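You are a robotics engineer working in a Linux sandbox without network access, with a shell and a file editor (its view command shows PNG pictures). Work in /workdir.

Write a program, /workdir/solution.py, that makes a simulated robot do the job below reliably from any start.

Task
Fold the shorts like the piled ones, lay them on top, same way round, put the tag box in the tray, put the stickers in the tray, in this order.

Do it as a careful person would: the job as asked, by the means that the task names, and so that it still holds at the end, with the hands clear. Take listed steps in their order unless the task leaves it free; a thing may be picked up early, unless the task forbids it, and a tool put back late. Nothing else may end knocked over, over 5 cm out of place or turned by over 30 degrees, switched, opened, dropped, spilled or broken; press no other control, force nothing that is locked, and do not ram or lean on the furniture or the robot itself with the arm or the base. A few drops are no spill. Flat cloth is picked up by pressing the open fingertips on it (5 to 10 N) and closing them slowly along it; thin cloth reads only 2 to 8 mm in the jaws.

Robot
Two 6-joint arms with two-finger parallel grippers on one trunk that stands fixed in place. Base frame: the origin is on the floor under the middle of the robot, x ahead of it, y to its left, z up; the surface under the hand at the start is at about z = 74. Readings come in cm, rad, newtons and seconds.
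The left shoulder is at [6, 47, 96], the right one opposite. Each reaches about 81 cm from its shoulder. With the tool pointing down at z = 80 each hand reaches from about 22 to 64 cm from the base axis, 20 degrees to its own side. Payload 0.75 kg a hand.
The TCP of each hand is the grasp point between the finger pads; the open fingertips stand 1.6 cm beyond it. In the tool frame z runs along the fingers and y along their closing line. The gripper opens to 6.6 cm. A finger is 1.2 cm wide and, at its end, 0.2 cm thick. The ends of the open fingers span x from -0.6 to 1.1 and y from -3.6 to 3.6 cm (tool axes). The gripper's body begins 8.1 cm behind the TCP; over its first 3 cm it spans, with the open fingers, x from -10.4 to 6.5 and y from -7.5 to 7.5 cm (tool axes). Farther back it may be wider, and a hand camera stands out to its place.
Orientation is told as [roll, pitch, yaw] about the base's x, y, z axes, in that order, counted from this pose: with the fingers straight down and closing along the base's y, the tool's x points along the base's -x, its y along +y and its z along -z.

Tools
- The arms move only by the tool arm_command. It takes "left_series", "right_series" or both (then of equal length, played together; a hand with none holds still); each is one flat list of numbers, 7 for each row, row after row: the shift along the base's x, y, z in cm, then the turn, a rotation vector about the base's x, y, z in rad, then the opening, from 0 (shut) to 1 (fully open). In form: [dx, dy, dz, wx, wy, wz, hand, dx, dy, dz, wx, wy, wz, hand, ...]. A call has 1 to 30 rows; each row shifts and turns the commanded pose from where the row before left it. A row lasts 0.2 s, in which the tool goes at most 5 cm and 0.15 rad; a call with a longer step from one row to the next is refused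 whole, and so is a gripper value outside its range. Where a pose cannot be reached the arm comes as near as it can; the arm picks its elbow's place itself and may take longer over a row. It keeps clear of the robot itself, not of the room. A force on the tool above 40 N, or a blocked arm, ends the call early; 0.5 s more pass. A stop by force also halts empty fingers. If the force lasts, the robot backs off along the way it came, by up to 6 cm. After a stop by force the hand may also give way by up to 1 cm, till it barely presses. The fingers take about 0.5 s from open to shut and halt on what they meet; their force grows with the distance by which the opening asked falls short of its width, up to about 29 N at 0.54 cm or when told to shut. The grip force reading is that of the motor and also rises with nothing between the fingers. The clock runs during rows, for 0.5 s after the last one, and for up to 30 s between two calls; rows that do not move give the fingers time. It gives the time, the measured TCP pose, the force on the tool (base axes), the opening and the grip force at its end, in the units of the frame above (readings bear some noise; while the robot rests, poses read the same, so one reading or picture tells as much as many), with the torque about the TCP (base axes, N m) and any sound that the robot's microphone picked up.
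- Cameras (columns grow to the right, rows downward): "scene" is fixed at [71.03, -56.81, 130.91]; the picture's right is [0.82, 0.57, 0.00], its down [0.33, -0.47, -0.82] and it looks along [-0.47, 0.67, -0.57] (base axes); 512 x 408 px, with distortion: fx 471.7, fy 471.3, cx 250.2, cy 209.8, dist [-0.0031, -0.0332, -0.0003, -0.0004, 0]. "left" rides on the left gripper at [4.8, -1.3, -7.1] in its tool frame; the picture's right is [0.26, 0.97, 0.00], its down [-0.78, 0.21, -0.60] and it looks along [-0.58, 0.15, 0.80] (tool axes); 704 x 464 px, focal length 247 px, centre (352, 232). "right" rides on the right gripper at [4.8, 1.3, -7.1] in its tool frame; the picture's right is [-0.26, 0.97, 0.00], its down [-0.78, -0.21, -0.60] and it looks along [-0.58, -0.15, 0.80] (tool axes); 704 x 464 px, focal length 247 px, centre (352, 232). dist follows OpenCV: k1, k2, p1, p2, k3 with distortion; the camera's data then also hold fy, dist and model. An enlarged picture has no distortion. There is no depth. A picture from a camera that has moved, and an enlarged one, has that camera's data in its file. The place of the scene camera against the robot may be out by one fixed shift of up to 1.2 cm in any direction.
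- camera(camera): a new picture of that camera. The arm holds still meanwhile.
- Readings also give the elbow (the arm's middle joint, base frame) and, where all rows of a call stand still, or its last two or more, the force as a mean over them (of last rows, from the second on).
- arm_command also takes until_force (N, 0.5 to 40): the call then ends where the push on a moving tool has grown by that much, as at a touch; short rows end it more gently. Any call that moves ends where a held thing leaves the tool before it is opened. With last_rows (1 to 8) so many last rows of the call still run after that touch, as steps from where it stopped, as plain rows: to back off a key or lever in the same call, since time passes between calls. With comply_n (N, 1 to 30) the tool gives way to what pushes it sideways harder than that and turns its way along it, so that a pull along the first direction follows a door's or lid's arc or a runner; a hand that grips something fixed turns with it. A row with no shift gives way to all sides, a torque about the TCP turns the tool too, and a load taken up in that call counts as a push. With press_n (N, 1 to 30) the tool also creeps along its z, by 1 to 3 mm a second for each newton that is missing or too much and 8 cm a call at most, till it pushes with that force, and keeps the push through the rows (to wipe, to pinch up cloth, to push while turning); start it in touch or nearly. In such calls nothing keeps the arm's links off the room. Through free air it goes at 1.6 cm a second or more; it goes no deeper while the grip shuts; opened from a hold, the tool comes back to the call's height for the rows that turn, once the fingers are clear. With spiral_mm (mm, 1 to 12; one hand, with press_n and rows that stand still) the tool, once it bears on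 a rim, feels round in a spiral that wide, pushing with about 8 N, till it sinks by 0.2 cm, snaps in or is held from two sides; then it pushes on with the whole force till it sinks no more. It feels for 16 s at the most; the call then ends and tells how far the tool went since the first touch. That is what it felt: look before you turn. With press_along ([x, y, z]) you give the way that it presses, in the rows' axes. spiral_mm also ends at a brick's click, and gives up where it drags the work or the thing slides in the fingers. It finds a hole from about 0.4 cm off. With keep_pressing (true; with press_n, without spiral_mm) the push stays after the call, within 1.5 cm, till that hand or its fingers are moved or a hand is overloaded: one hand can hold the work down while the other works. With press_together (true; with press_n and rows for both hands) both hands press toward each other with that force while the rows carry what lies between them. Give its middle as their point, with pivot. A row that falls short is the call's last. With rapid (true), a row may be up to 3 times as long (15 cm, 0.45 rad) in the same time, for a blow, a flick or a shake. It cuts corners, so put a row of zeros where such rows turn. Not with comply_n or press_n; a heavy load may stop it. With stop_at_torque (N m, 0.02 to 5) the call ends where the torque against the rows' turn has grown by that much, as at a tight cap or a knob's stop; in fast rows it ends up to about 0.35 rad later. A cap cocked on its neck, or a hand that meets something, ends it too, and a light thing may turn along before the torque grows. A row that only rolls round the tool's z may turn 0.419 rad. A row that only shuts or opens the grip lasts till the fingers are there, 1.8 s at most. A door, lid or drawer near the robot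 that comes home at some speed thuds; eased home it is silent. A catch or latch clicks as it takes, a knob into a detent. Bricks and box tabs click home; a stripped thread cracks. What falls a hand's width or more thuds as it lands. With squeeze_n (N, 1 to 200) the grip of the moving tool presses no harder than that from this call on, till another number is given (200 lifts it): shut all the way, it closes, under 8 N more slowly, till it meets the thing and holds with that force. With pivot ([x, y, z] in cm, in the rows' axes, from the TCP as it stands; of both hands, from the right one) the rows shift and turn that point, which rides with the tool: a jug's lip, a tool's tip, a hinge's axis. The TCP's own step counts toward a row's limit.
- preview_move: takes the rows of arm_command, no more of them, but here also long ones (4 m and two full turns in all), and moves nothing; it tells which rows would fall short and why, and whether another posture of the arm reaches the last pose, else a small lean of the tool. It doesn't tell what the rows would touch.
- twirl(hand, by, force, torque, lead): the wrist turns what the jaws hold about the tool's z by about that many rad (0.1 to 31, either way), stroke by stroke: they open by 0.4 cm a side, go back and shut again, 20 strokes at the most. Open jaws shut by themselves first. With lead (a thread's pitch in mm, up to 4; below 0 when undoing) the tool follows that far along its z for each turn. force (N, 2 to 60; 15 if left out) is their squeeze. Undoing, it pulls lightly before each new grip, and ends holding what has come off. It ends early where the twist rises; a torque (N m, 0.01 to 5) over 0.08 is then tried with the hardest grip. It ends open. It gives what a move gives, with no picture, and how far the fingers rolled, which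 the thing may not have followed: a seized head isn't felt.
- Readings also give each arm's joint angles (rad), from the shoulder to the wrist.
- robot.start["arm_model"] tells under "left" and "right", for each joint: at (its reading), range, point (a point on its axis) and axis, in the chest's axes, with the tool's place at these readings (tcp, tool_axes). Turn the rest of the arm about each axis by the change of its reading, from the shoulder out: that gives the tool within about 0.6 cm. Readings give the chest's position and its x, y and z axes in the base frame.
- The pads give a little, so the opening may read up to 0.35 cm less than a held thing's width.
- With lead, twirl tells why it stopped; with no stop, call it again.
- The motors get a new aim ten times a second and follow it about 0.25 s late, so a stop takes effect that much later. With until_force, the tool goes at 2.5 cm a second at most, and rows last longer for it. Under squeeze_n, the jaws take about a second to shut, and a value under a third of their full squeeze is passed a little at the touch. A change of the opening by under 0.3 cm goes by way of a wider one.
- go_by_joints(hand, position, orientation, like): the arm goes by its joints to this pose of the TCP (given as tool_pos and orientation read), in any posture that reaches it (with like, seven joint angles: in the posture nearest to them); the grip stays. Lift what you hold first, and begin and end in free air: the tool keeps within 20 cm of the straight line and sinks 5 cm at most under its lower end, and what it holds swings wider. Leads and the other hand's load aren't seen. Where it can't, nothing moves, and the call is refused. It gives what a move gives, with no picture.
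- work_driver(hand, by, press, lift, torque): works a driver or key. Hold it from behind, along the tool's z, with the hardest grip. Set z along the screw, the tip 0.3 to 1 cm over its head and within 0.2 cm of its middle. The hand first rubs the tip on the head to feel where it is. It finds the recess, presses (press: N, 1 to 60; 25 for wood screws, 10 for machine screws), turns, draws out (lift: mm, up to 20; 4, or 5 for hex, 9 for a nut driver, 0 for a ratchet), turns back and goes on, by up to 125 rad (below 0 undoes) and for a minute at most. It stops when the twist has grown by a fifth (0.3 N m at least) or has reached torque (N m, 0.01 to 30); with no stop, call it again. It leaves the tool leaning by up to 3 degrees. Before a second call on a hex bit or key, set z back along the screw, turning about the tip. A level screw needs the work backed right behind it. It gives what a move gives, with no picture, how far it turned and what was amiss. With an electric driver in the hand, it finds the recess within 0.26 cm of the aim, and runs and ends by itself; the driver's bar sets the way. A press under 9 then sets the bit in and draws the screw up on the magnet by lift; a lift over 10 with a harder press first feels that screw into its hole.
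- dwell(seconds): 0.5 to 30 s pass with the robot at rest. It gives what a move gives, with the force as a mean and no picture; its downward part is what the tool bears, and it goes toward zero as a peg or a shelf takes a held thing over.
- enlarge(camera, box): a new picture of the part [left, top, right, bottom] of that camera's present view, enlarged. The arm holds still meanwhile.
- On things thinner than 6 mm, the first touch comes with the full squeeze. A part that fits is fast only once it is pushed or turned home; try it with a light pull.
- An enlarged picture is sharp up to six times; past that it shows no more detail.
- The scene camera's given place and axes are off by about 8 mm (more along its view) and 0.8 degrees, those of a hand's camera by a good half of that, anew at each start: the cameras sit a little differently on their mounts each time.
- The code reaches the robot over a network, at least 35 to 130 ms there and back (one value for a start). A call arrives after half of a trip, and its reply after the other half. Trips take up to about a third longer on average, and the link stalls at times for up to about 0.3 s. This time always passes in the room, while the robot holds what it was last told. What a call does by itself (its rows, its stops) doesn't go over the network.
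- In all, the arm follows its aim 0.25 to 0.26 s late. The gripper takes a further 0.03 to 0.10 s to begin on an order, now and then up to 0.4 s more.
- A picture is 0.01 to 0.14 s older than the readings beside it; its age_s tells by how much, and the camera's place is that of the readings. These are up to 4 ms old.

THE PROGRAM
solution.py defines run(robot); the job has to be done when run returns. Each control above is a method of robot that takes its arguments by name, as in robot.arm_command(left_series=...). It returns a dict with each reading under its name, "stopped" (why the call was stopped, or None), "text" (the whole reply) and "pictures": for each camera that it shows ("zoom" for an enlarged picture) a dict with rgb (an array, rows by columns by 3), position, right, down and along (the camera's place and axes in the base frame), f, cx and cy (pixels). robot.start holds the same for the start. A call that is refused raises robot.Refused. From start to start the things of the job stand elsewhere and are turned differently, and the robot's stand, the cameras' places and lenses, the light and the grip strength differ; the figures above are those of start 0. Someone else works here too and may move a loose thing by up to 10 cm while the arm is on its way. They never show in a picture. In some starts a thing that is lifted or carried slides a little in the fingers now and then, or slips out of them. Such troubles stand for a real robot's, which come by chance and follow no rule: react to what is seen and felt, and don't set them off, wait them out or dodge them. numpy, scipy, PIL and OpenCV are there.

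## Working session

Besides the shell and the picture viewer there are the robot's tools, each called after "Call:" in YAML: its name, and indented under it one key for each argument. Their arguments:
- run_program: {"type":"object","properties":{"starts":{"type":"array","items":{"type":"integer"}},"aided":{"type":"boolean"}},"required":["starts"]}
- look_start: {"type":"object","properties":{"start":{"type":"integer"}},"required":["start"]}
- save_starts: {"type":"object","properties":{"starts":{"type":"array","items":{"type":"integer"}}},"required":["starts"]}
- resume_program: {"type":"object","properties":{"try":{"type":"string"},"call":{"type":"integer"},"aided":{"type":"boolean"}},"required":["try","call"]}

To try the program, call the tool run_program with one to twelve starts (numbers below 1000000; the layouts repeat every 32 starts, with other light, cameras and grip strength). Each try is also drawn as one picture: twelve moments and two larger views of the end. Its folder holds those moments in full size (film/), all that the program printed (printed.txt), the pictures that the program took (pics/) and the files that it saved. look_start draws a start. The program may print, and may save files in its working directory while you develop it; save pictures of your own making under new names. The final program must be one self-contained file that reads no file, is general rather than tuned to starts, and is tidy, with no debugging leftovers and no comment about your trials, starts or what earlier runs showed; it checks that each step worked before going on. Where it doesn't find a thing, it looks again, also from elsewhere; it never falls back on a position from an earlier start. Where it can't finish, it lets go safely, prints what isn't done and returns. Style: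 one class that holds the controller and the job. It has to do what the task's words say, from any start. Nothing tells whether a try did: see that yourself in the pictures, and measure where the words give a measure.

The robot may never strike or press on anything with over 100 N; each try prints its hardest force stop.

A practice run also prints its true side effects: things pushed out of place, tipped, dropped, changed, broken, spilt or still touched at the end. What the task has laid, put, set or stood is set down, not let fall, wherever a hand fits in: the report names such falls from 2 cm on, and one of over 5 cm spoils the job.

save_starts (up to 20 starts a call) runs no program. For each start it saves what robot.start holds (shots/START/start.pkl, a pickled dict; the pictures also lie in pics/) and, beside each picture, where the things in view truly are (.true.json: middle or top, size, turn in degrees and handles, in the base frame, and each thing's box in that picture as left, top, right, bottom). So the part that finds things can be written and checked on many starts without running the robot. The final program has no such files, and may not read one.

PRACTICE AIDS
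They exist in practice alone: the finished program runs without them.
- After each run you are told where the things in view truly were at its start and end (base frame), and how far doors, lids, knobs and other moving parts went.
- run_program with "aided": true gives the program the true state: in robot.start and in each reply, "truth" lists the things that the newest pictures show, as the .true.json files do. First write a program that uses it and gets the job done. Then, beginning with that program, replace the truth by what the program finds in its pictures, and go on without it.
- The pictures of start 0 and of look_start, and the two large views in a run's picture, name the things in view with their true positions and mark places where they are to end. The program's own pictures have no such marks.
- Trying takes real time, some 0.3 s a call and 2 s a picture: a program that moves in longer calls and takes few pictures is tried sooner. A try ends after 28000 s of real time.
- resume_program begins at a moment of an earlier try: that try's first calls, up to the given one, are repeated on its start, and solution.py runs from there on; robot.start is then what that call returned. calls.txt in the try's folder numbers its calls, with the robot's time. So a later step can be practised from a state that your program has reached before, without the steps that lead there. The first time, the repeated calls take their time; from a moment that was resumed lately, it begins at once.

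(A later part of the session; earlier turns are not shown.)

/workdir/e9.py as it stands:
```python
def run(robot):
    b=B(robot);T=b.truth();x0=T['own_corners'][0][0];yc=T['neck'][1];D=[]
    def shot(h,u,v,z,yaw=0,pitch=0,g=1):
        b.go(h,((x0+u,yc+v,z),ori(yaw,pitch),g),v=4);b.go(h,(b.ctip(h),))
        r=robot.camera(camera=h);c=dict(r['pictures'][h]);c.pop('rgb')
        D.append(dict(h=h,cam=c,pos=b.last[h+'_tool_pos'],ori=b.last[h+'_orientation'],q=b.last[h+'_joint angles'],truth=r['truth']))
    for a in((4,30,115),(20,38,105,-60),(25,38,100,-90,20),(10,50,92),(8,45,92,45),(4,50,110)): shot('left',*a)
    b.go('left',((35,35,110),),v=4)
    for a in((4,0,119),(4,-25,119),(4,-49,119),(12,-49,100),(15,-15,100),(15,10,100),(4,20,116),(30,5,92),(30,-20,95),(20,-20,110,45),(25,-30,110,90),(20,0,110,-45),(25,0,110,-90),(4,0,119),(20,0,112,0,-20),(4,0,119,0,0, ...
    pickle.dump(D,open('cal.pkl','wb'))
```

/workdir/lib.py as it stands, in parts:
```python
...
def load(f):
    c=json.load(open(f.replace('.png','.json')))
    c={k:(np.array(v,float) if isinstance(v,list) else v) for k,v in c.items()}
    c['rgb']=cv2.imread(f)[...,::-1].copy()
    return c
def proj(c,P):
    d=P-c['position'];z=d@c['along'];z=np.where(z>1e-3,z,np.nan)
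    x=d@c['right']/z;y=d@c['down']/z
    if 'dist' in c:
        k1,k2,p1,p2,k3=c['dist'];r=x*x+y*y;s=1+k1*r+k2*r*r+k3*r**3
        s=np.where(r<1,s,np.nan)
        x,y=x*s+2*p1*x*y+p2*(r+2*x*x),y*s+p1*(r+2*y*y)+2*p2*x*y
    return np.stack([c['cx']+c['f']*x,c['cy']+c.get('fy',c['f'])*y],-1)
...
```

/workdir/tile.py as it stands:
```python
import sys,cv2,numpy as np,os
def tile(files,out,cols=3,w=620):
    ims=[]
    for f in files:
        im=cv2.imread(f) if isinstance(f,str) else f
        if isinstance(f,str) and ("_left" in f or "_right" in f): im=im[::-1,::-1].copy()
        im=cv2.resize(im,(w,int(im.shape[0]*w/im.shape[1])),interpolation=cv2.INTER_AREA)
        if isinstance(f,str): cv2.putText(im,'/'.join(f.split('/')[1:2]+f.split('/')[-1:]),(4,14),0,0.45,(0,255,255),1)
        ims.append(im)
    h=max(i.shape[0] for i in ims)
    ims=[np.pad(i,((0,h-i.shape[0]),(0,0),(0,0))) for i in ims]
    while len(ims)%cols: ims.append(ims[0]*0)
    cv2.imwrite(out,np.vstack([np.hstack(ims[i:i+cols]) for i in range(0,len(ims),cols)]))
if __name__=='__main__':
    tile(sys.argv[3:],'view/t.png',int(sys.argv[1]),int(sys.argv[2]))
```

Call:
run_program:
  starts: [0,1,2,8,14,28]
  aided: true

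```text
start 0: the program ran to its end; ended at 73 s after 67 calls; force stops 0; side effects: none; picture: runs/015_start0/film.png
truly, at the start (base frame, cm): red shorts middle [48.8, -23.0, 74.3], its own corners (two of the hem, then the upper outer ends) [[25.0, 8.7, 74.6], [25.0, -54.7, 74.6], [73.0, -42.8, 74.7], [72.9, -3.5, 75.1]], the middle of its top edge [73.0, -23.0, 74.2], 100% lying open; tag box middle [33.8, 28.2, 75.4], turned 61.0 degrees; order tray top [48.0, 21.0, 74.4], turned -90.0 degrees; stickers middle [29.5, 12.9, 75.3], turned 176.0 degrees; tray middle [48.0, 21.0, 76.0], turned -90.0 degrees
truly, at the end (base frame, cm): red shorts middle [48.8, -23.0, 74.3], its own corners (two of the hem, then the upper outer ends) [[25.0, 8.7, 74.6], [25.0, -54.7, 74.6], [73.0, -42.8, 74.7], [72.9, -3.5, 75.1]], the middle of its top edge [73.0, -23.0, 74.2], 100% lying open; tag box middle [33.8, 28.2, 75.4], turned 61.0 degrees; order tray top [48.0, 21.0, 74.4], turned -90.0 degrees; stickers middle [29.5, 12.9, 75.3], turned 176.0 degrees; tray middle [48.0, 21.0, 76.0], turned -90.0 degrees

start 1: the program ran to its end; ended at 74 s after 67 calls; force stops 0; side effects: none; picture: runs/015_start1/film.png
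truly, at the start (base frame, cm): red shorts middle [53.8, -28.0, 74.3], its own corners (two of the hem, then the upper outer ends) [[30.0, 3.7, 74.6], [30.0, -59.7, 74.6], [78.0, -47.8, 74.7], [77.9, -8.5, 75.1]], the middle of its top edge [78.0, -28.0, 74.2], 100% lying open; tag box middle [31.6, 14.6, 75.4], turned 27.0 degrees; order tray top [53.0, 16.0, 74.4], turned -90.0 degrees; stickers middle [40.9, 11.5, 75.3], turned 91.0 degrees; tray middle [53.0, 16.0, 76.0], turned -90.0 degrees
truly, at the end (base frame, cm): red shorts middle [53.8, -28.0, 74.3], its own corners (two of the hem, then the upper outer ends) [[30.0, 3.7, 74.6], [30.0, -59.7, 74.6], [78.0, -47.8, 74.7], [77.9, -8.5, 75.1]], the middle of its top edge [78.0, -28.0, 74.2], 100% lying open; tag box middle [31.6, 14.6, 75.4], turned 27.0 degrees; order tray top [53.0, 16.0, 74.4], turned -90.0 degrees; stickers middle [40.9, 11.5, 75.3], turned 91.0 degrees; tray middle [53.0, 16.0, 76.0], turned -90.0 degrees

start 2: the program ran to its end; ended at 70 s after 67 calls; force stops 0; side effects: none; picture: runs/015_start2/film.png
truly, at the start (base frame, cm): red shorts middle [53.8, -18.0, 74.3], its own corners (two of the hem, then the upper outer ends) [[30.0, 13.7, 74.6], [30.0, -49.7, 74.6], [78.0, -37.8, 74.7], [77.9, 1.5, 75.1]], the middle of its top edge [78.0, -18.0, 74.2], 100% lying open; tag box middle [37.5, 40.2, 75.4], turned -27.0 degrees; order tray top [53.0, 26.0, 74.4], turned -90.0 degrees; stickers middle [34.8, 24.2, 75.3], turned 170.0 degrees; tray middle [53.0, 26.0, 76.0], turned -90.0 degrees
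truly, at the end (base frame, cm): red shorts middle [53.8, -18.0, 74.3], its own corners (two of the hem, then the upper outer ends) [[30.0, 13.7, 74.6], [30.0, -49.7, 74.6], [78.0, -37.8, 74.7], [77.9, 1.5, 75.1]], the middle of its top edge [78.0, -18.0, 74.2], 100% lying open; tag box middle [37.5, 40.2, 75.4], turned -27.0 degrees; order tray top [53.0, 26.0, 74.4], turned -90.0 degrees; stickers middle [34.8, 24.2, 75.3], turned 170.0 degrees; tray middle [53.0, 26.0, 76.0], turned -90.0 degrees

start 8: the program ran to its end; ended at 69 s after 67 calls; force stops 0; side effects: none; picture: runs/015_start8/film.png
truly, at the start (base frame, cm): red shorts middle [43.8, -33.0, 74.3], its own corners (two of the hem, then the upper outer ends) [[20.0, -1.3, 74.6], [20.0, -64.7, 74.6], [68.0, -52.8, 74.7], [67.9, -13.5, 75.1]], the middle of its top edge [68.0, -33.0, 74.2], 100% lying open; tag box middle [28.0, 23.1, 75.4], turned 15.0 degrees; order tray top [43.0, 11.0, 74.4], turned -90.0 degrees; stickers middle [24.3, 9.8, 75.3], turned -157.0 degrees; tray middle [43.0, 11.0, 76.0], turned -90.0 degrees
truly, at the end (base frame, cm): red shorts middle [43.8, -33.0, 74.3], its own corners (two of the hem, then the upper outer ends) [[20.0, -1.3, 74.6], [20.0, -64.7, 74.6], [68.0, -52.8, 74.7], [67.9, -13.5, 75.1]], the middle of its top edge [68.0, -33.0, 74.2], 100% lying open; tag box middle [28.0, 23.1, 75.4], turned 15.0 degrees; order tray top [43.0, 11.0, 74.4], turned -90.0 degrees; stickers middle [24.3, 9.8, 75.3], turned -157.0 degrees; tray middle [43.0, 11.0, 76.0], turned -90.0 degrees

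start 14: the program ran to its end; ended at 69 s after 67 calls; force stops 0; side effects: none; picture: runs/015_start14/film.png
truly, at the start (base frame, cm): red shorts middle [48.8, -38.0, 74.3], its own corners (two of the hem, then the upper outer ends) [[25.0, -6.3, 74.6], [25.0, -69.7, 74.6], [73.0, -57.8, 74.7], [72.9, -18.5, 75.1]], the middle of its top edge [73.0, -38.0, 74.2], 100% lying open; tag box middle [33.0, 21.7, 75.4], turned 142.0 degrees; order tray top [48.0, 6.0, 74.4], turned -90.0 degrees; stickers middle [34.6, -0.9, 75.3], turned 122.0 degrees; tray middle [48.0, 6.0, 76.0], turned -90.0 degrees
truly, at the end (base frame, cm): red shorts middle [48.8, -38.0, 74.3], its own corners (two of the hem, then the upper outer ends) [[25.0, -6.3, 74.6], [25.0, -69.7, 74.6], [73.0, -57.8, 74.7], [72.9, -18.5, 75.1]], the middle of its top edge [73.0, -38.0, 74.2], 100% lying open; tag box middle [33.0, 21.7, 75.4], turned 142.0 degrees; order tray top [48.0, 6.0, 74.4], turned -90.0 degrees; stickers middle [34.6, -0.9, 75.3], turned 122.0 degrees

start 28: the program ran to its end; ended at 69 s after 67 calls; force stops 0; side effects: none; picture: runs/015_start28/film.png
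truly, at the start (base frame, cm): red shorts middle [43.8, -18.0, 74.3], its own corners (two of the hem, then the upper outer ends) [[20.0, 13.7, 74.6], [20.0, -49.7, 74.6], [68.0, -37.8, 74.7], [67.9, 1.5, 75.0]], the middle of its top edge [68.0, -18.0, 74.2], 100% lying open; tag box middle [23.8, 18.0, 75.4], turned -86.0 degrees; order tray top [43.0, 26.0, 74.4], turned -90.0 degrees; stickers middle [27.6, 40.4, 75.3], turned 147.0 degrees; tray middle [43.0, 26.0, 76.0], turned -90.0 degrees
truly, at the end (base frame, cm): red shorts middle [43.8, -18.0, 74.3], its own corners (two of the hem, then the upper outer ends) [[20.0, 13.7, 74.6], [20.0, -49.7, 74.6], [68.0, -37.8, 74.7], [67.9, 1.5, 75.0]], the middle of its top edge [68.0, -18.0, 74.2], 100% lying open; tag box middle [23.8, 18.0, 75.4], turned -86.0 degrees; order tray top [43.0, 26.0, 74.4], turned -90.0 degrees; stickers middle [27.6, 40.4, 75.3], turned 147.0 degrees; tray middle [43.0, 26.0, 76.0], turned -90.0 degrees
```

```bash
cd /workdir && python3 tile.py 4 440 $(ls runs/015_start2/pics/*.png | grep -v 000_)
```

```text
(no output)
```

View /workdir/view/t.png

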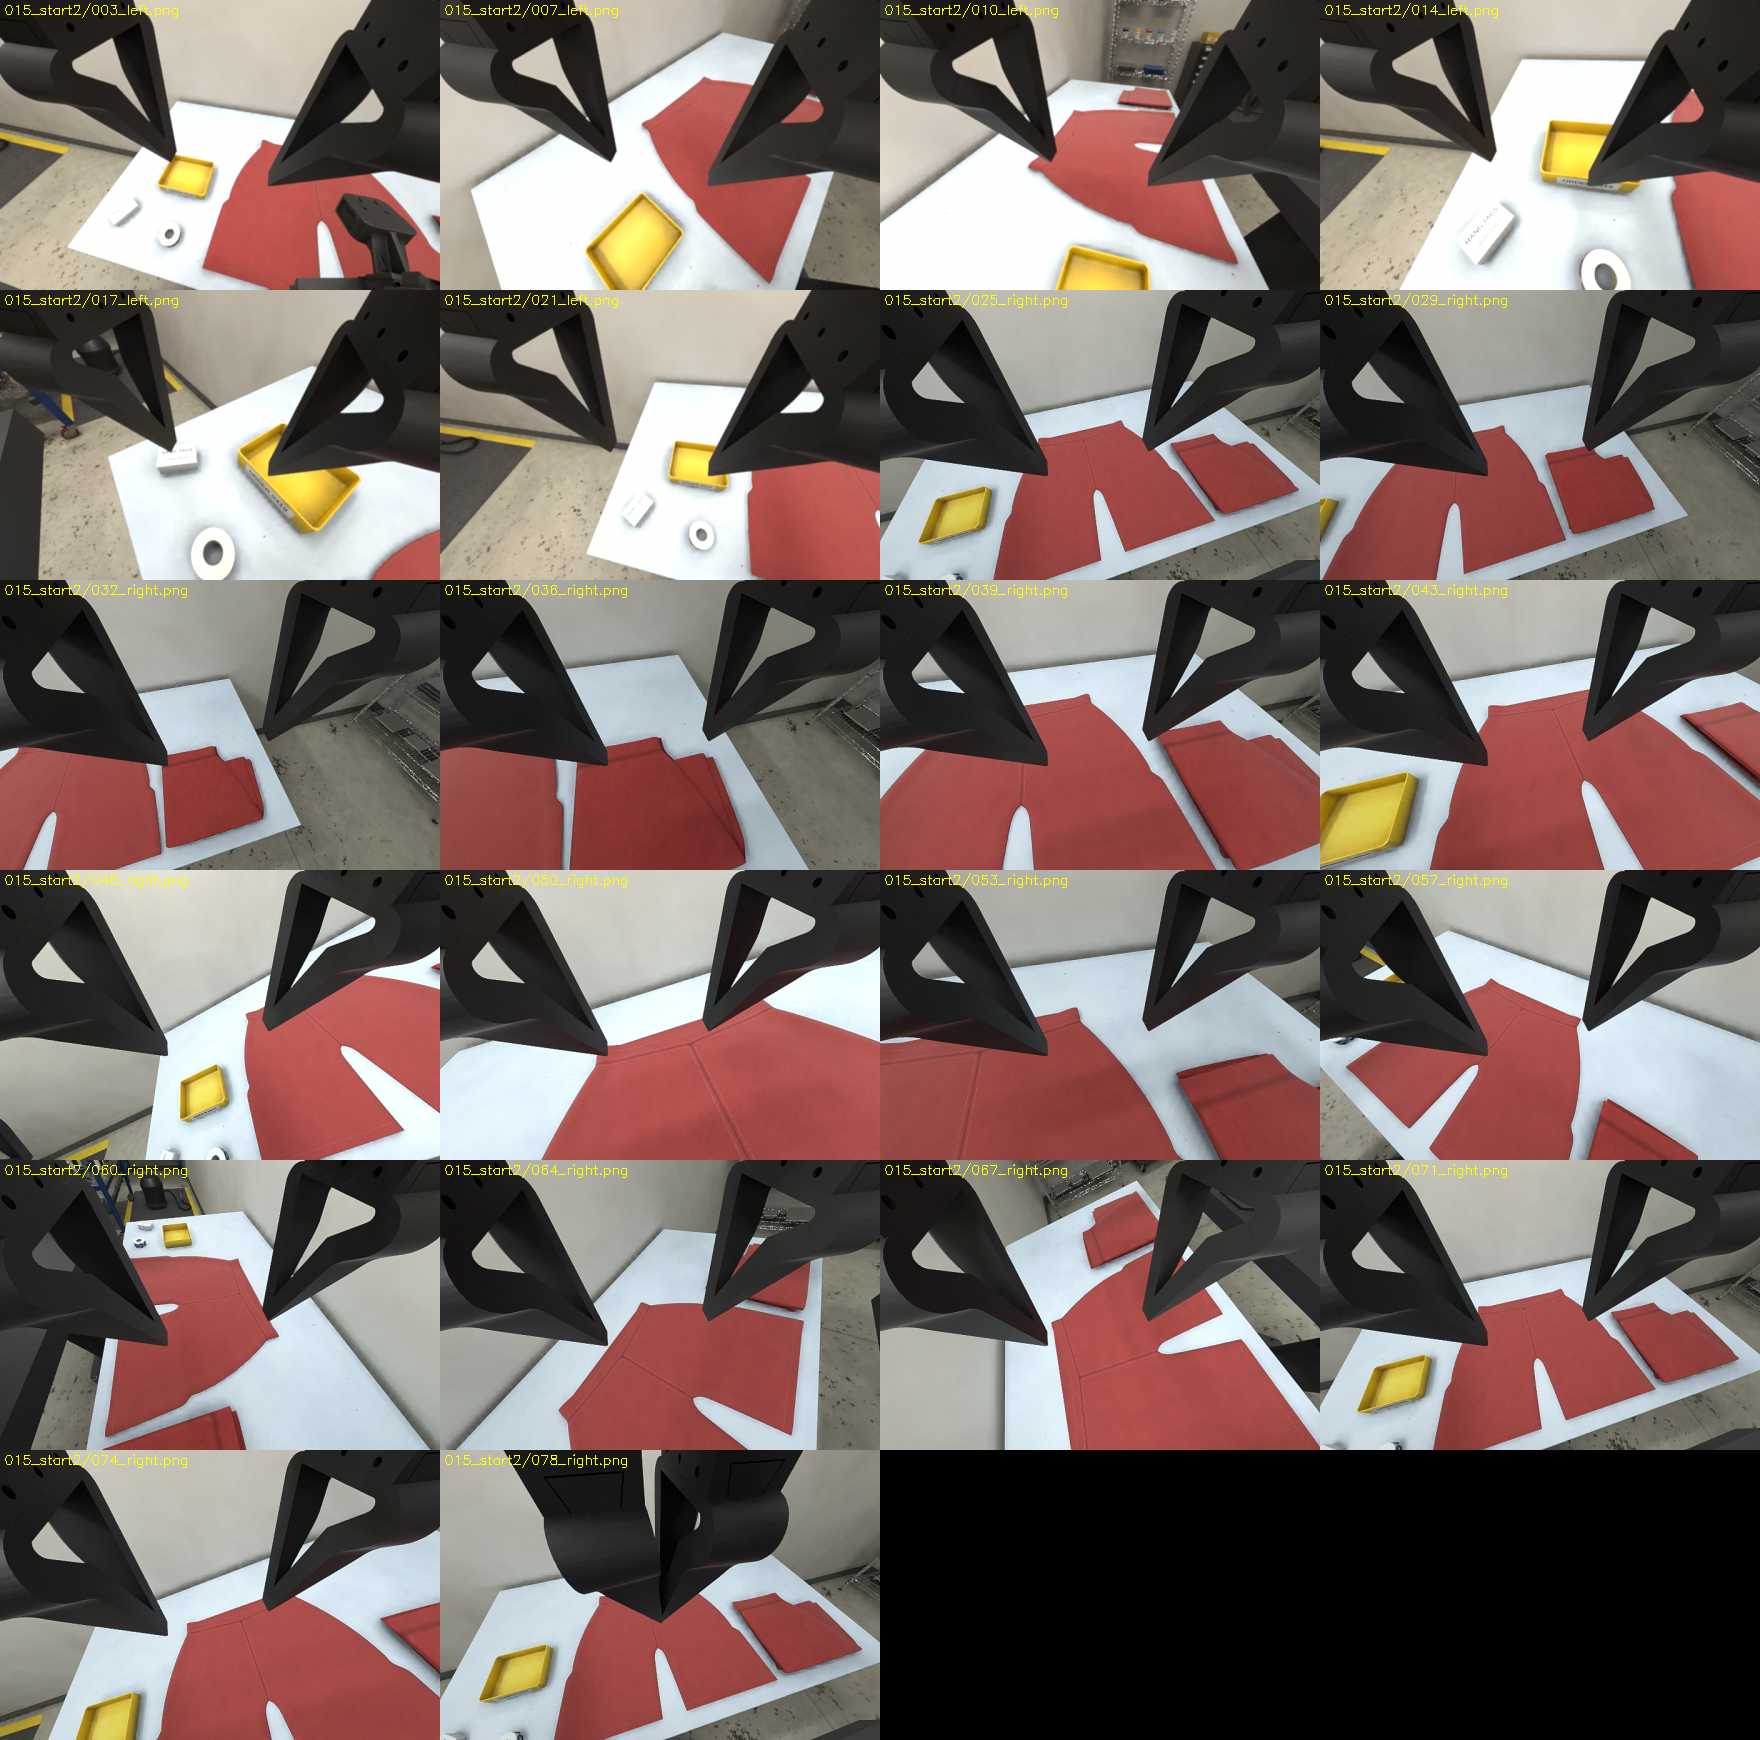

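```bash
cd /workdir && cat > cal.py <<'E'
import json,cv2,numpy as np,pickle,glob,sys
from lib import *
from scipy.spatial import cKDTree
from scipy.optimize import least_squares
from scipy.spatial.transform import Rotation as Rot
from scipy.ndimage import gaussian_filter1d,map_coordinates
np.set_printoptions(precision=2,suppress=True,linewidth=170)
def edges(c):
    im=cv2.GaussianBlur(c['rgb'].astype(np.float32),(0,0),0.8);R,G,B=im.transpose(2,0,1)
    m=((R-G)/(R+G+20)>0.15)&(G-B<0.5*(R-G))
    out=[]
    for k in cv2.findContours(m.astype(np.uint8),cv2.RETR_LIST,cv2.CHAIN_APPROX_NONE)[0]:
        if len(k)<80: continue
        p=gaussian_filter1d(k[:,0].astype(float),1.2,axis=0,mode='wrap');t=np.roll(p,-2,0)-np.roll(p,2,0);t/=np.linalg.norm(t,axis=1)[:,None]+1e-9
        n=np.c_[-t[:,1],t[:,0]]
        g=lambda d:map_coordinates(G,(p+d*n).T[::-1],order=1,cval=0)
        ok=(g(4)>1.4*g(-4))&(g(4)>80)
        out.append((p+0.5*n)[ok])
    return np.vstack(out) if out else np.zeros((0,2))
def back(c,uv,x=np.zeros(6),z=74.5,piv=None):
    R=Rot.from_rotvec(np.radians(x[:3]));piv=c['position'] if piv is None else np.array(piv)
    d=R.apply(c['along']+np.outer((uv[:,0]+.5-c['cx'])/c['f'],c['right'])+np.outer((uv[:,1]+.5-c['cy'])/c['f'],c['down']))
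    o=piv+R.apply(c['position']-piv)+x[3:6]
    return (o+d*((z-o[2])/d[:,2])[:,None])[:,:2]
def dense(P,s=0.1):
    return np.vstack([np.linspace(a,b,max(2,int(np.linalg.norm(b-a)/s)),endpoint=False) for a,b in zip(P,np.roll(P,-1,0))])
def data(k):
    D=pickle.load(open(f'runs/015_start{k}/cal.pkl','rb'));F=[f for f in sorted(glob.glob(f'runs/015_start{k}/pics/*.png')) if '000_' not in f]
    T=[t for t in D[6]['truth'] if 'shorts' in t['name']][0];o=np.array([T['own_corners'][0][0],T['neck'][1]])
    for d,f in zip(D,F):
        d['cam']={a:np.array(v) for a,v in d['cam'].items()};d['cam']['rgb']=cv2.imread(f)[...,::-1];d['uv']=edges(d['cam']);d['f']=f;d['o']=o
    return D
def fit(d,M,x=None):
    tr=cKDTree(M);t=np.roll(M,-3,0)-np.roll(M,3,0);N=np.c_[-t[:,1],t[:,0]];N/=np.linalg.norm(N,axis=1)[:,None]
    x=np.zeros(6) if x is None else x;uv=d['uv'][::2]
    for th in(4,3,2,1.5,1,1,.7,.7,.5,.5):
        P=back(d['cam'],uv,x,piv=d['pos'])-d['o'];e,i=tr.query(P);s=e<th
        x=least_squares(lambda x:np.r_[((back(d['cam'],uv[s],x,piv=d['pos'])-d['o']-M[i[s]])*N[i[s]]).sum(1),x[3:]*th*1.0,x[:3]*.05],x,loss='soft_l1',f_scale=th/3).x
    return x,P[e<1.5],np.median(e[s])
if __name__=='__main__':
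    H=np.array([(21,0),(19,1.2),(0,3.5),(0,31.7),(17,30),(24,28.2),(34,25.5),(44.5,20),(48,19.7)])
    M=dense(np.vstack([H,H[:0:-1]*[1,-1]]))
    A={k:data(k) for k in(0,1,2,8,14,28)}
    for it in range(3):
        PP=np.vstack([fit(D[j],M)[1] for D in A.values() for j in(6,19,21,12,15,16)])
        t=np.roll(M,-3,0)-np.roll(M,3,0);N=np.c_[-t[:,1],t[:,0]];N/=np.linalg.norm(N,axis=1)[:,None]
        e,i=cKDTree(M).query(PP);r=((PP-M[i])*N[i]).sum(1)
        off=np.array([np.median(r[abs(i-j)<4]) if (abs(i-j)<4).sum()>3 else 0 for j in range(len(M))])
        M=gaussian_filter1d(M+N*off[:,None],2,axis=0,mode='wrap')
    np.save('outline.npy',M)
    for k,D in A.items():
        print(k)
        for j,d in enumerate(D):
            if len(d['uv'])<250: d['x']=None;continue
            d['x'],_,e=fit(d,M);R=Rot.from_euler('xyz',d['ori'])
            if k in(0,2,14):print(j,d['h'][0],'rot',d['x'][:3],'tool',R.inv().apply(d['x'][:3]),'pos',d['x'][3:],round(e,2),len(d['uv']),np.array(d['q']))
        for d in D: d['cam'].pop('rgb')
    pickle.dump(A,open('calA.pkl','wb'))
E
time python3 cal.py
```

```text
0
0 l rot [0.14 1.07 1.27] tool [0.22 0.95 1.35] pos [0.52 0.57 0.22] 0.05 599 [ 1.05  0.5   0.    0.47 -0.    2.07  1.05]
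1 l rot [-0.21  1.84  1.31] tool [-1.7   0.72  1.31] pos [ 0.46 -0.09  0.27] 0.08 704 [ 0.68  0.61  0.    0.64  0.02  1.91 -0.36]
2 l rot [-0.54  2.37  0.99] tool [-1.9  -0.58  1.72] pos [ 0.26 -0.34  0.35] 0.1 910 [ 0.5   0.56  0.    0.96  0.32  1.48 -1.07]
5 l rot [-0.33  1.14  1.23] tool [-0.35  1.15  1.22] pos [0.32 0.42 0.18] 0.05 279 [ 0.72 -0.15  0.    1.56  0.    1.75  0.72]
6 r rot [-0.64 -3.68  1.36] tool [-0.65 -3.69  1.32] pos [-0.72  0.14 -0.09] 0.04 1328 [0.81 0.07 0.   0.98 0.   2.1  0.81]
7 r rot [-3.   -2.04  1.04] tool [-3.   -2.03  1.07] pos [-0.69 -0.11  0.13] 0.05 1236 [-0.05 -0.29  0.    1.34  0.02  2.09 -0.04]
8 r rot [ 2.96 13.53  0.05] tool [ 2.96 13.53 -0.33] pos [ 9.65 -4.49  0.12] 0.11 922 [-0.83  0.09  0.    0.93  0.02  2.14 -0.82]
9 r rot [-3.99  1.39  2.92] tool [-3.97  1.45  2.93] pos [-0.05 -0.04 -0.01] 0.04 872 [-0.69  0.13  0.    1.52  0.02  1.49 -0.69]
10 r rot [-2.71 -2.62  2.74] tool [-2.71 -2.59  2.77] pos [-0.09 -0.02 -0.07] 0.04 1199 [ 0.25 -0.03  0.    1.74  0.01  1.43  0.24]
11 r rot [-0.93 -3.55  2.96] tool [-0.94 -3.54  2.97] pos [-0.22  0.23 -0.09] 0.04 1078 [0.79 0.43 0.   1.12 0.01 1.59 0.79]
12 r rot [ 0.2  -3.69  1.22] tool [ 0.39 -3.33  1.97] pos [-0.61  0.25  0.23] 0.05 1149 [ 1.09  0.52  0.    0.45 -0.    1.91  1.09]
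13 r rot [-1.22 -2.9   2.97] tool [-1.22 -2.89  2.99] pos [ 0.1  -0.13 -0.11] 0.04 609 [0.53 0.87 0.   0.61 0.01 1.66 0.54]
14 r rot [-2.55 -1.6   2.69] tool [-2.59 -1.58  2.66] pos [ 0.15 -0.23  0.03] 0.03 555 [0.08 0.51 0.   1.18 0.01 1.47 0.08]
15 r rot [-2.66 -2.43  1.78] tool [-3.63  0.2   1.71] pos [-0.56 -0.12  0.21] 0.05 1085 [ 0.09  0.17  0.    1.18  0.02  1.83 -0.68]
16 r rot [-2.44 -1.06  1.57] tool [-1.05  2.49  1.5 ] pos [-0.05 -0.31  0.1 ] 0.08 1092 [-0.14  0.39  0.    0.83  0.01  1.96 -1.7 ]
17 r rot [-1.73 -2.93  1.69] tool [ 0.84 -3.3   1.69] pos [-0.32  0.17  0.1 ] 0.04 1008 [ 0.56  0.43  0.    0.77 -0.01  1.94  1.33]
18 r rot [-2.22 -2.48  1.45] tool [ 2.43 -2.08  1.71] pos [-0.29  0.46  0.12] 0.04 1066 [ 0.51  0.6   0.    0.47 -0.02  1.98  2.07]
19 r rot [-0.65 -3.7   1.31] tool [-0.62 -3.7   1.31] pos [-0.75  0.1  -0.11] 0.04 1315 [0.81 0.07 0.   0.98 0.   2.1  0.81]
20 r rot [-1.27 -3.5   1.01] tool [-1.47 -3.32  1.32] pos [-0.66  0.23 -0.19] 0.04 1224 [0.47 0.6  0.   0.4  0.23 2.18 0.58]
21 r rot [-0.69 -3.62  1.35] tool [-0.7  -3.61  1.35] pos [-0.69  0.17 -0.1 ] 0.04 1264 [0.81 0.07 0.   0.97 0.   2.09 0.8 ]
1
2
0 l rot [ 2.26 -3.53 -1.01] tool [ 2.23 -3.48 -1.23] pos [-0.89 -0.84  0.63] 0.05 646 [ 0.9   0.47  0.    0.51 -0.01  2.11  0.89]
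1 l rot [ 3.55 -2.31 -1.87] tool [ 3.76  1.94 -1.88] pos [-0.33 -0.04  0.88] 0.07 631 [ 0.55  0.68  0.    0.52  0.02  1.94 -0.49]
2 l rot [ 3.98 -2.52 -2.47] tool [ 1.53  4.03 -3.11] pos [-0.1   0.4   0.04] 0.1 917 [ 0.38  0.68  0.    0.73  0.34  1.61 -1.16]
6 r rot [-1.13 -2.04 -0.35] tool [-1.14 -2.06 -0.18] pos [-0.87 -0.05  0.24] 0.04 1336 [0.8  0.33 0.   0.59 0.01 2.15 0.81]
7 r rot [-1.91 -1.14 -0.42] tool [-1.91 -1.15 -0.4 ] pos [-0.69  0.04  0.5 ] 0.04 1269 [ 0.14 -0.11  0.    1.18  0.02  2.08  0.15]
8 r rot [-1.24  0.42 -0.5 ] tool [-1.24  0.4  -0.51] pos [-0.38 -0.32  0.25] 0.04 945 [-0.62  0.12  0.    0.89  0.02  2.15 -0.61]
9 r rot [-1.57  1.    0.56] tool [-1.57  1.01  0.54] pos [-0.05 -0.03  0.01] 0.04 713 [-0.52  0.18  0.    1.46  0.02  1.51 -0.52]
10 r rot [-1.88 -1.22  0.36] tool [-1.88 -1.21  0.37] pos [-0.17 -0.02  0.35] 0.05 1227 [0.35 0.18 0.   1.49 0.02 1.48 0.34]
11 r rot [-1.29 -2.05  0.39] tool [-1.27 -2.03  0.52] pos [-0.6  -0.05  0.36] 0.06 1137 [0.79 0.78 0.   0.5  0.01 1.81 0.79]
12 r rot [-0.9  -1.98  0.09] tool [-0.75 -1.7   1.14] pos [-0.73 -0.15  0.23] 0.05 794 [1.05 0.53 0.   0.53 0.   1.57 1.05]
13 r rot [-1.55 -1.66  0.45] tool [-1.35 -1.52  1.12] pos [-0.28  0.01  0.16] 0.03 595 [0.56 0.89 0.   0.59 0.02 1.34 0.56]
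14 r rot [-2.56  0.54 -0.23] tool [-2.56  0.51 -0.3 ] pos [0.46 0.37 0.66] 0.04 798 [0.16 0.76 0.   0.74 0.02 1.66 0.17]
15 r rot [-1.59 -1.52 -0.18] tool [-2.19  0.02 -0.23] pos [-0.56 -0.17  0.67] 0.05 1074 [ 0.2   0.43  0.    0.79  0.02  1.96 -0.57]
16 r rot [-0.73 -0.76 -0.49] tool [-0.77  0.73 -0.48] pos [-0.02 -0.44  0.44] 0.06 1046 [-0.02  0.68  0.    0.32  0.01  2.12 -1.59]
17 r rot [-1.51 -1.29 -0.16] tool [-0.16 -1.97  0.23] pos [-0.54  0.16  0.46] 0.05 1052 [ 0.59  0.59  0.    0.53 -0.    1.82  1.37]
18 r rot [-1.47 -0.58 -0.07] tool [ 0.54 -1.39  0.51] pos [-0.11  0.35  0.53] 0.04 1123 [ 0.55  0.6   0.    0.53 -0.02  1.64  2.11]
19 r rot [-1.14 -2.07 -0.32] tool [-1.15 -2.08 -0.17] pos [-0.9  -0.    0.25] 0.04 1340 [0.81 0.35 0.   0.57 0.01 2.15 0.81]
20 r rot [-1.38 -1.77 -0.38] tool [-1.46 -1.72  0.32] pos [-0.66 -0.12  0.22] 0.04 843 [0.49 0.61 0.   0.43 0.23 1.86 0.54]
21 r rot [-1.1  -2.13 -0.29] tool [-1.12 -2.14 -0.13] pos [-0.93 -0.05  0.21] 0.04 1266 [0.81 0.34 0.   0.59 0.01 2.14 0.81]
8
14
0 l rot [-0.19 -0.8  -1.2 ] tool [-0.5  -0.07 -1.37] pos [-1.5   0.03  0.46] 0.06 960 [ 1.18  0.56  0.    0.57 -0.    1.41  1.17]
1 l rot [ 0.18 -0.76 -1.22] tool [ 0.21 -0.28 -1.4 ] pos [-0.66  0.73  0.84] 0.06 746 [ 0.87  0.73  0.    0.49  0.02  1.52 -0.18]
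2 l rot [-0.54 -0.87 -0.64] tool [ 0.49 -0.61 -0.92] pos [0.21 0.92 0.3 ] 0.06 882 [ 0.72  0.86  0.    0.45  0.3   1.42 -0.86]
5 l rot [-1.26  0.03 -1.46] tool [-1.25  0.01 -1.47] pos [-1.39  0.05  0.09] 0.04 406 [ 0.99  0.26  0.    1.05 -0.    1.85  0.99]
6 r rot [-1.2  -4.07 -2.  ] tool [-1.17 -4.08 -2.  ] pos [-0.06  0.2  -0.02] 0.04 1121 [ 0.37 -0.24  0.    1.33  0.01  2.06  0.37]
7 r rot [ 0.81  0.04 -1.56] tool [ 0.81  0.01 -1.57] pos [ 0.77  0.1  -0.03] 0.09 1065 [-0.62 -0.13  0.    1.2   0.02  2.08 -0.61]
8 r rot [-0.79 -3.19  1.61] tool [-0.6  -3.46  1.01] pos [ 0.17  0.06 -0.11] 0.16 568 [-1.05  0.44  0.    0.42  0.02  2.04 -1.04]
9 r rot [-0.  0.  0.] tool [-0.  0.  0.] pos [ 0. -0. -0.] 0.31 711 [-0.92  0.56  0.    0.89  0.02  1.71 -0.92]
10 r rot [-1.79 -7.75 -2.47] tool [-1.75 -7.8  -2.34] pos [-0.96  0.43 -3.92] 0.17 1048 [-0.18 -0.02  0.    1.74  0.02  1.44 -0.18]
11 r rot [-0.84 -3.97 -0.45] tool [-0.85 -3.97 -0.42] pos [0.4  0.33 0.1 ] 0.07 1127 [0.51 0.09 0.   1.6  0.01 1.45 0.51]
12 r rot [ 0.86 -3.76 -1.76] tool [ 0.84 -3.77 -1.76] pos [-0.18  0.71  0.09] 0.05 1226 [ 0.91  0.13  0.    0.99 -0.    2.02  0.91]
13 r rot [-1.3  -3.1  -0.16] tool [-1.28 -3.11 -0.16] pos [ 0.89 -0.18  0.07] 0.04 628 [0.27 0.56 0.   1.17 0.01 1.42 0.28]
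14 r rot [  5.17 -52.69   3.26] tool [  5.54 -52.61   3.9 ] pos [ 26.25  -0.44 -22.56] 0.02 669 [-0.22  0.53  0.    1.11  0.01  1.5  -0.22]
15 r rot [-3.7  -2.76 -1.69] tool [-4.56  0.58 -1.74] pos [-0.1   0.05  0.28] 0.05 1090 [-0.28  0.23  0.    1.1   0.02  1.85 -1.06]
16 r rot [-1.72 -9.26 -8.18] tool [-9.38  1.63 -8.06] pos [-6.03  0.52 -3.4 ] 0.14 1053 [-0.45  0.75  0.    0.23  0.01  2.18 -2.01]
17 r rot [-1.52 -3.43 -1.41] tool [ 1.33 -3.5  -1.45] pos [ 0.04 -0.36  0.21] 0.05 963 [ 0.23  0.18  0.    1.16 -0.01  1.81  1.01]
18 r rot [-1.4  -3.24 -1.53] tool [ 3.21 -1.41 -1.59] pos [-0.3  -0.19  0.14] 0.05 1005 [ 0.21  0.39  0.    0.84 -0.01  1.93  1.77]
19 r rot [-1.13 -4.06 -2.03] tool [-1.12 -4.08 -2.  ] pos [-0.06  0.22  0.  ] 0.04 1121 [ 0.38 -0.24  0.    1.32  0.01  2.06  0.38]
20 r rot [-2.23 -3.62 -1.93] tool [-1.82 -3.7  -2.19] pos [ 0.12  0.16 -0.31] 0.05 1244 [0.19 0.36 0.   0.83 0.09 2.15 0.23]
21 r rot [-1.17 -4.08 -2.07] tool [-1.17 -4.1  -2.03] pos [-0.11  0.26 -0.01] 0.04 1090 [ 0.38 -0.24  0.    1.31  0.01  2.06  0.38]
28
real	0m16.555s
user	0m16.086s
sys	0m0.636s
```

```bash
cd /workdir && cat > cal2.py <<'E'
from cal import *
M=np.load('outline.npy');tr=cKDTree(M);t=np.roll(M,-3,0)-np.roll(M,3,0);N=np.c_[-t[:,1],t[:,0]];N/=np.linalg.norm(N,axis=1)[:,None]
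def axes(model,q):
    R=Rot.identity();t=np.zeros(3);A=[];P=[]
    for j,a in zip(model['joints'],q):
        ax=R.apply(j['axis']);p=R.apply(j['point'])+t;A.append(ax);P.append(p+[0,0,96])
        Q=Rot.from_rotvec(ax*(a-j['at']));R=Q*R;t=Q.apply(t-p)+p
    return np.array(A),np.array(P),R.apply(model['tcp'])+t+[0,0,96]
def design(d,model):
    A,P,tcp=axes(model,d['q']);R=Rot.from_euler('xyz',d['ori']).as_matrix();pos=np.array(d['pos'])
    J=np.zeros((6,15));J[:3,:6]=A.T;J[3:,:6]=np.cross(A,pos-P).T*np.pi/180
    J[:3,6:9]=R;J[3:,9:12]=R;J[3:,12:15]=np.eye(3)
    J[3:,6:9]=np.cross(R.T,pos-d['cam']['position']).T*np.pi/180
    return J
if __name__=='__main__':
  for k in(0,1,2,8,14,28):
    D=data(k);st=pickle.load(open(f'shots/{k}/start.pkl','rb'))
    if k==0:print(st['arm_model']['right'])
    for h in('right','left'):
        E=[d for d in D if d['h']==h and len(d['uv'])>100]
        for d in E:d['J']=design(d,st['arm_model'][h])
        sg=np.r_[[3]*6,[.4]*3,[1]*3,[.5]*3];x=np.zeros(15)
        for n,th in enumerate((4,3,2,1.5,1,1,.7,.7,.5,.5)):
            S=[]
            for d in (E if n>3 or h=='left' else [E[j] for j in(0,5,6,11,12,15)]):
                uv=d['uv'][::3];e,i=tr.query(back(d['cam'],uv,d['J']@x,piv=d['pos'])-d['o']);s=e<th;S.append((d,uv[s],i[s]))
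            res=lambda x:[((back(d['cam'],uv,d['J']@x,piv=d['pos'])-d['o']-M[i])*N[i]).sum(1) for d,uv,i in S]
            x=least_squares(lambda x:np.r_[np.concatenate(res(x)),x/sg*.4],x,loss='soft_l1',f_scale=th/3).x
        print(k,h,'joints',x[:6],'camrot',x[6:9],'tool',x[9:12],'base',x[12:]);print('    ',np.array([np.sqrt((r**2).mean()) for r in res(x)]))
E
python3 - <<'E'
import pickle
st=pickle.load(open('/workdir/shots/0/start.pkl','rb'));print(st['arm_model']['right'])
E
time python3 cal2.py | tail -24
```

```text
{'at': [0.92817, 0.38397, 0.0, 1.25995, 0.00087, 1.51529, 0.92241], 'range': [[-3.05433, 3.05433], [-1.81514, 1.22173], [0.0, 0.0], [0.03491, 3.10669], [-3.05433, 3.05433], [-1.8326, 2.19911], [-3.05433, 3.05433]], 'point': [[6.0, -47.0, -4.81], [6.0, -47.0, 0.0], [6.0, -47.0, 0.0], [16.04, -33.58, 25.59], [28.0, -17.61, 24.12], [33.97, -9.63, 23.39], [33.85, -9.77, 12.92]], 'axis': [[0.0, 0.0, 1.0], [-0.8006, 0.5992, 0.0], [0.0, 0.0, 0.0], [-0.8006, 0.5992, 0.0], [0.5976, 0.7984, -0.0731], [-0.8005, 0.5993, 0.0009], [-0.0113, -0.0137, -0.9998]], 'slides': [False, False, False, False, False, False, False], 'tcp': [33.75, -9.9, 3.42], 'tool_axes': [[-0.9999, -0.005, 0.0106], [-0.0051, 0.9999, -0.0136], [-0.0105, -0.0137, -0.9999]]}
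{'at': [0.92817, 0.38397, 0.0, 1.25995, 0.00087, 1.51529, 0.92241], 'range': [[-3.05433, 3.05433], [-1.81514, 1.22173], [0.0, 0.0], [0.03491, 3.10669], [-3.05433, 3.05433], [-1.8326, 2.19911], [-3.05433, 3.05433]], 'point': [[6.0, -47.0, -4.81], [6.0, -47.0, 0.0], [6.0, -47.0, 0.0], [16.04, -33.58, 25.59], [28.0, -17.61, 24.12], [33.97, -9.63, 23.39], [33.85, -9.77, 12.92]], 'axis': [[0.0, 0.0, 1.0], [-0.8006, 0.5992, 0.0], [0.0, 0.0, 0.0], [-0.8006, 0.5992, 0.0], [0.5976, 0.7984, -0.0731], [-0.8005, 0.5993, 0.0009], [-0.0113, -0.0137, -0.9998]], 'slides': [False, False, False, False, False, False, False], 'tcp': [33.75, -9.9, 3.42], 'tool_axes': [[-0.9999, -0.005, 0.0106], [-0.0051, 0.9999, -0.0136], [-0.0105, -0.0137, -0.9999]]}Traceback (most recent call last):
  File "/workdir/cal2.py", line 21, in <module>
    for d in E:d['J']=design(d,st['arm_model'][h])
                      ~~~~~~^^^^^^^^^^^^^^^^^^^^^^
  File "/workdir/cal2.py", line 10, in design
    A,P,tcp=axes(model,d['q']);R=Rot.from_euler('xyz',d['ori']).as_matrix();pos=np.array(d['pos'])
            ~~~~^^^^^^^^^^^^^^
  File "/workdir/cal2.py", line 5, in axes
    for j,a in zip(model['joints'],q):
                   ~~~~~^^^^^^^^^^
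KeyError: 'joints'

real	0m1.059s
user	0m1.106s
sys	0m0.139s
```

```bash
cd /workdir && python3 - <<'E'
s=open('cal2.py').read()
s=s.replace("""    for j,a in zip(model['joints'],q):
        ax=R.apply(j['axis']);p=R.apply(j['point'])+t;A.append(ax);P.append(p+[0,0,96])
        Q=Rot.from_rotvec(ax*(a-j['at']));R=Q*R;t=Q.apply(t-p)+p""","""    for j in(0,1,3,4,5,6):
        ax=R.apply(model['axis'][j]);p=R.apply(model['point'][j])+t;A.append(ax);P.append(p+[0,0,96])
        Q=Rot.from_rotvec(ax*(q[j]-model['at'][j]));R=Q*R;t=Q.apply(t-p)+p""").replace("    if k==0:print(st['arm_model']['right'])\n","")
open('cal2.py','w').write(s)
E
time python3 cal2.py | tail -24
```

```text
0 right joints [ 0.72 -0.14 -0.58 -2.81 -0.96 -1.86] camrot [-0.14 -0.54  0.07] tool [-0.26 -0.02 -0.21] base [-0.82  0.16 -0.26]
     [0.07 0.09 0.09 0.11 0.14 0.1  0.12 0.12 0.07 0.11 0.14 0.07 0.08 0.07 0.12 0.07]
0 left joints [-0.7  -0.14  0.11  0.95  1.33  0.95] camrot [-0.48 -0.19  0.02] tool [ 0.46  0.31 -0.38] base [ 0.22 -0.29  0.6 ]
     [0.08 0.14 0.19 0.09 0.08]
1 right joints [ 1.41 -0.66  0.8  -4.1  -0.25  1.01] camrot [-0.49 -0.39  0.04] tool [-0.5   0.17  0.75] base [0.47 0.19 0.  ]
     [0.09 0.09 0.08 0.09 0.1  0.14 0.1  0.15 0.08 0.11 0.13 0.07 0.06 0.1  0.09 0.09]
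1 left joints [ 1.15  0.37  0.06 -4.95  0.21  0.13] camrot [-0.04  0.11  0.01] tool [-0.1   0.11 -0.03] base [-0.2  -0.88  0.15]
     [0.1  0.11 0.16 0.18 0.09]
2 right joints [ 0.43 -0.37  0.09 -1.48 -0.04 -0.09] camrot [-0.42 -0.61  0.  ] tool [-0.62  0.    0.27] base [ 0.09  0.11 -0.15]
     [0.07 0.07 0.11 0.07 0.11 0.12 0.1  0.11 0.1  0.11 0.1  0.08 0.06 0.08 0.08 0.09]
2 left joints [ 0.85  1.23 -1.05 -4.33 -0.48 -2.48] camrot [ 0.03  0.13 -0.02] tool [-0.33 -0.07  0.97] base [-0.98 -0.55  0.31]
     [0.1  0.11 0.19 0.07 0.11 0.11]
8 right joints [-0.42 -0.43  0.24  1.75 -1.06  1.38] camrot [-0.1  -0.32 -0.03] tool [-0.59  0.    0.18] base [-0.14 -0.27  0.19]
     [0.08 0.11 0.16 0.07 0.11 0.1  0.13 0.1  0.11 0.1  0.14 0.09 0.08 0.09 0.08 0.08]
8 left joints [-1.57  1.11 -0.25  1.42 -1.78 -0.69] camrot [-0.29  1.04 -0.01] tool [ 1.51 -0.02  0.62] base [-2.73 -0.26  1.01]
     [0.17 0.18 0.2  0.09 0.12 0.1 ]
14 right joints [ 0.41 -0.1  -0.68 -2.28 -2.47  1.38] camrot [-0.41 -0.05  0.01] tool [ 0.33 -0.06  0.24] base [-1.19  0.38 -0.51]
     [0.07 0.08 0.07 0.15 0.1  0.12 0.11 0.08 0.04 0.1  0.25 0.09 0.07 0.08 0.11 0.06]
14 left joints [-0.42 -0.53  1.17  0.42 -1.24 -1.63] camrot [ 0.14  0.14 -0.02] tool [-1.08  0.2   0.78] base [-0.43 -0.5   0.23]
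     [0.1  0.12 0.14 0.09 0.1  0.06]
28 right joints [ 0.4   0.04 -0.67 -1.38  2.   -0.63] camrot [-0.18  0.17 -0.03] tool [-0.12  0.56 -0.01] base [0.49 0.13 0.05]
     [0.1  0.09 0.1  0.13 0.11 0.12 0.12 0.12 0.08 0.12 0.15 0.09 0.07 0.1  0.09 0.11]
28 left joints [-0.89 -0.46 -0.15  1.69  1.58  0.5 ] camrot [0.3  0.42 0.02] tool [-0.63  0.38 -0.06] base [ 0.39 -0.4   0.09]
     [0.08 0.1  0.17 0.14 0.12]
real	0m10.366s
user	0m17.678s
sys	0m0.268s
```

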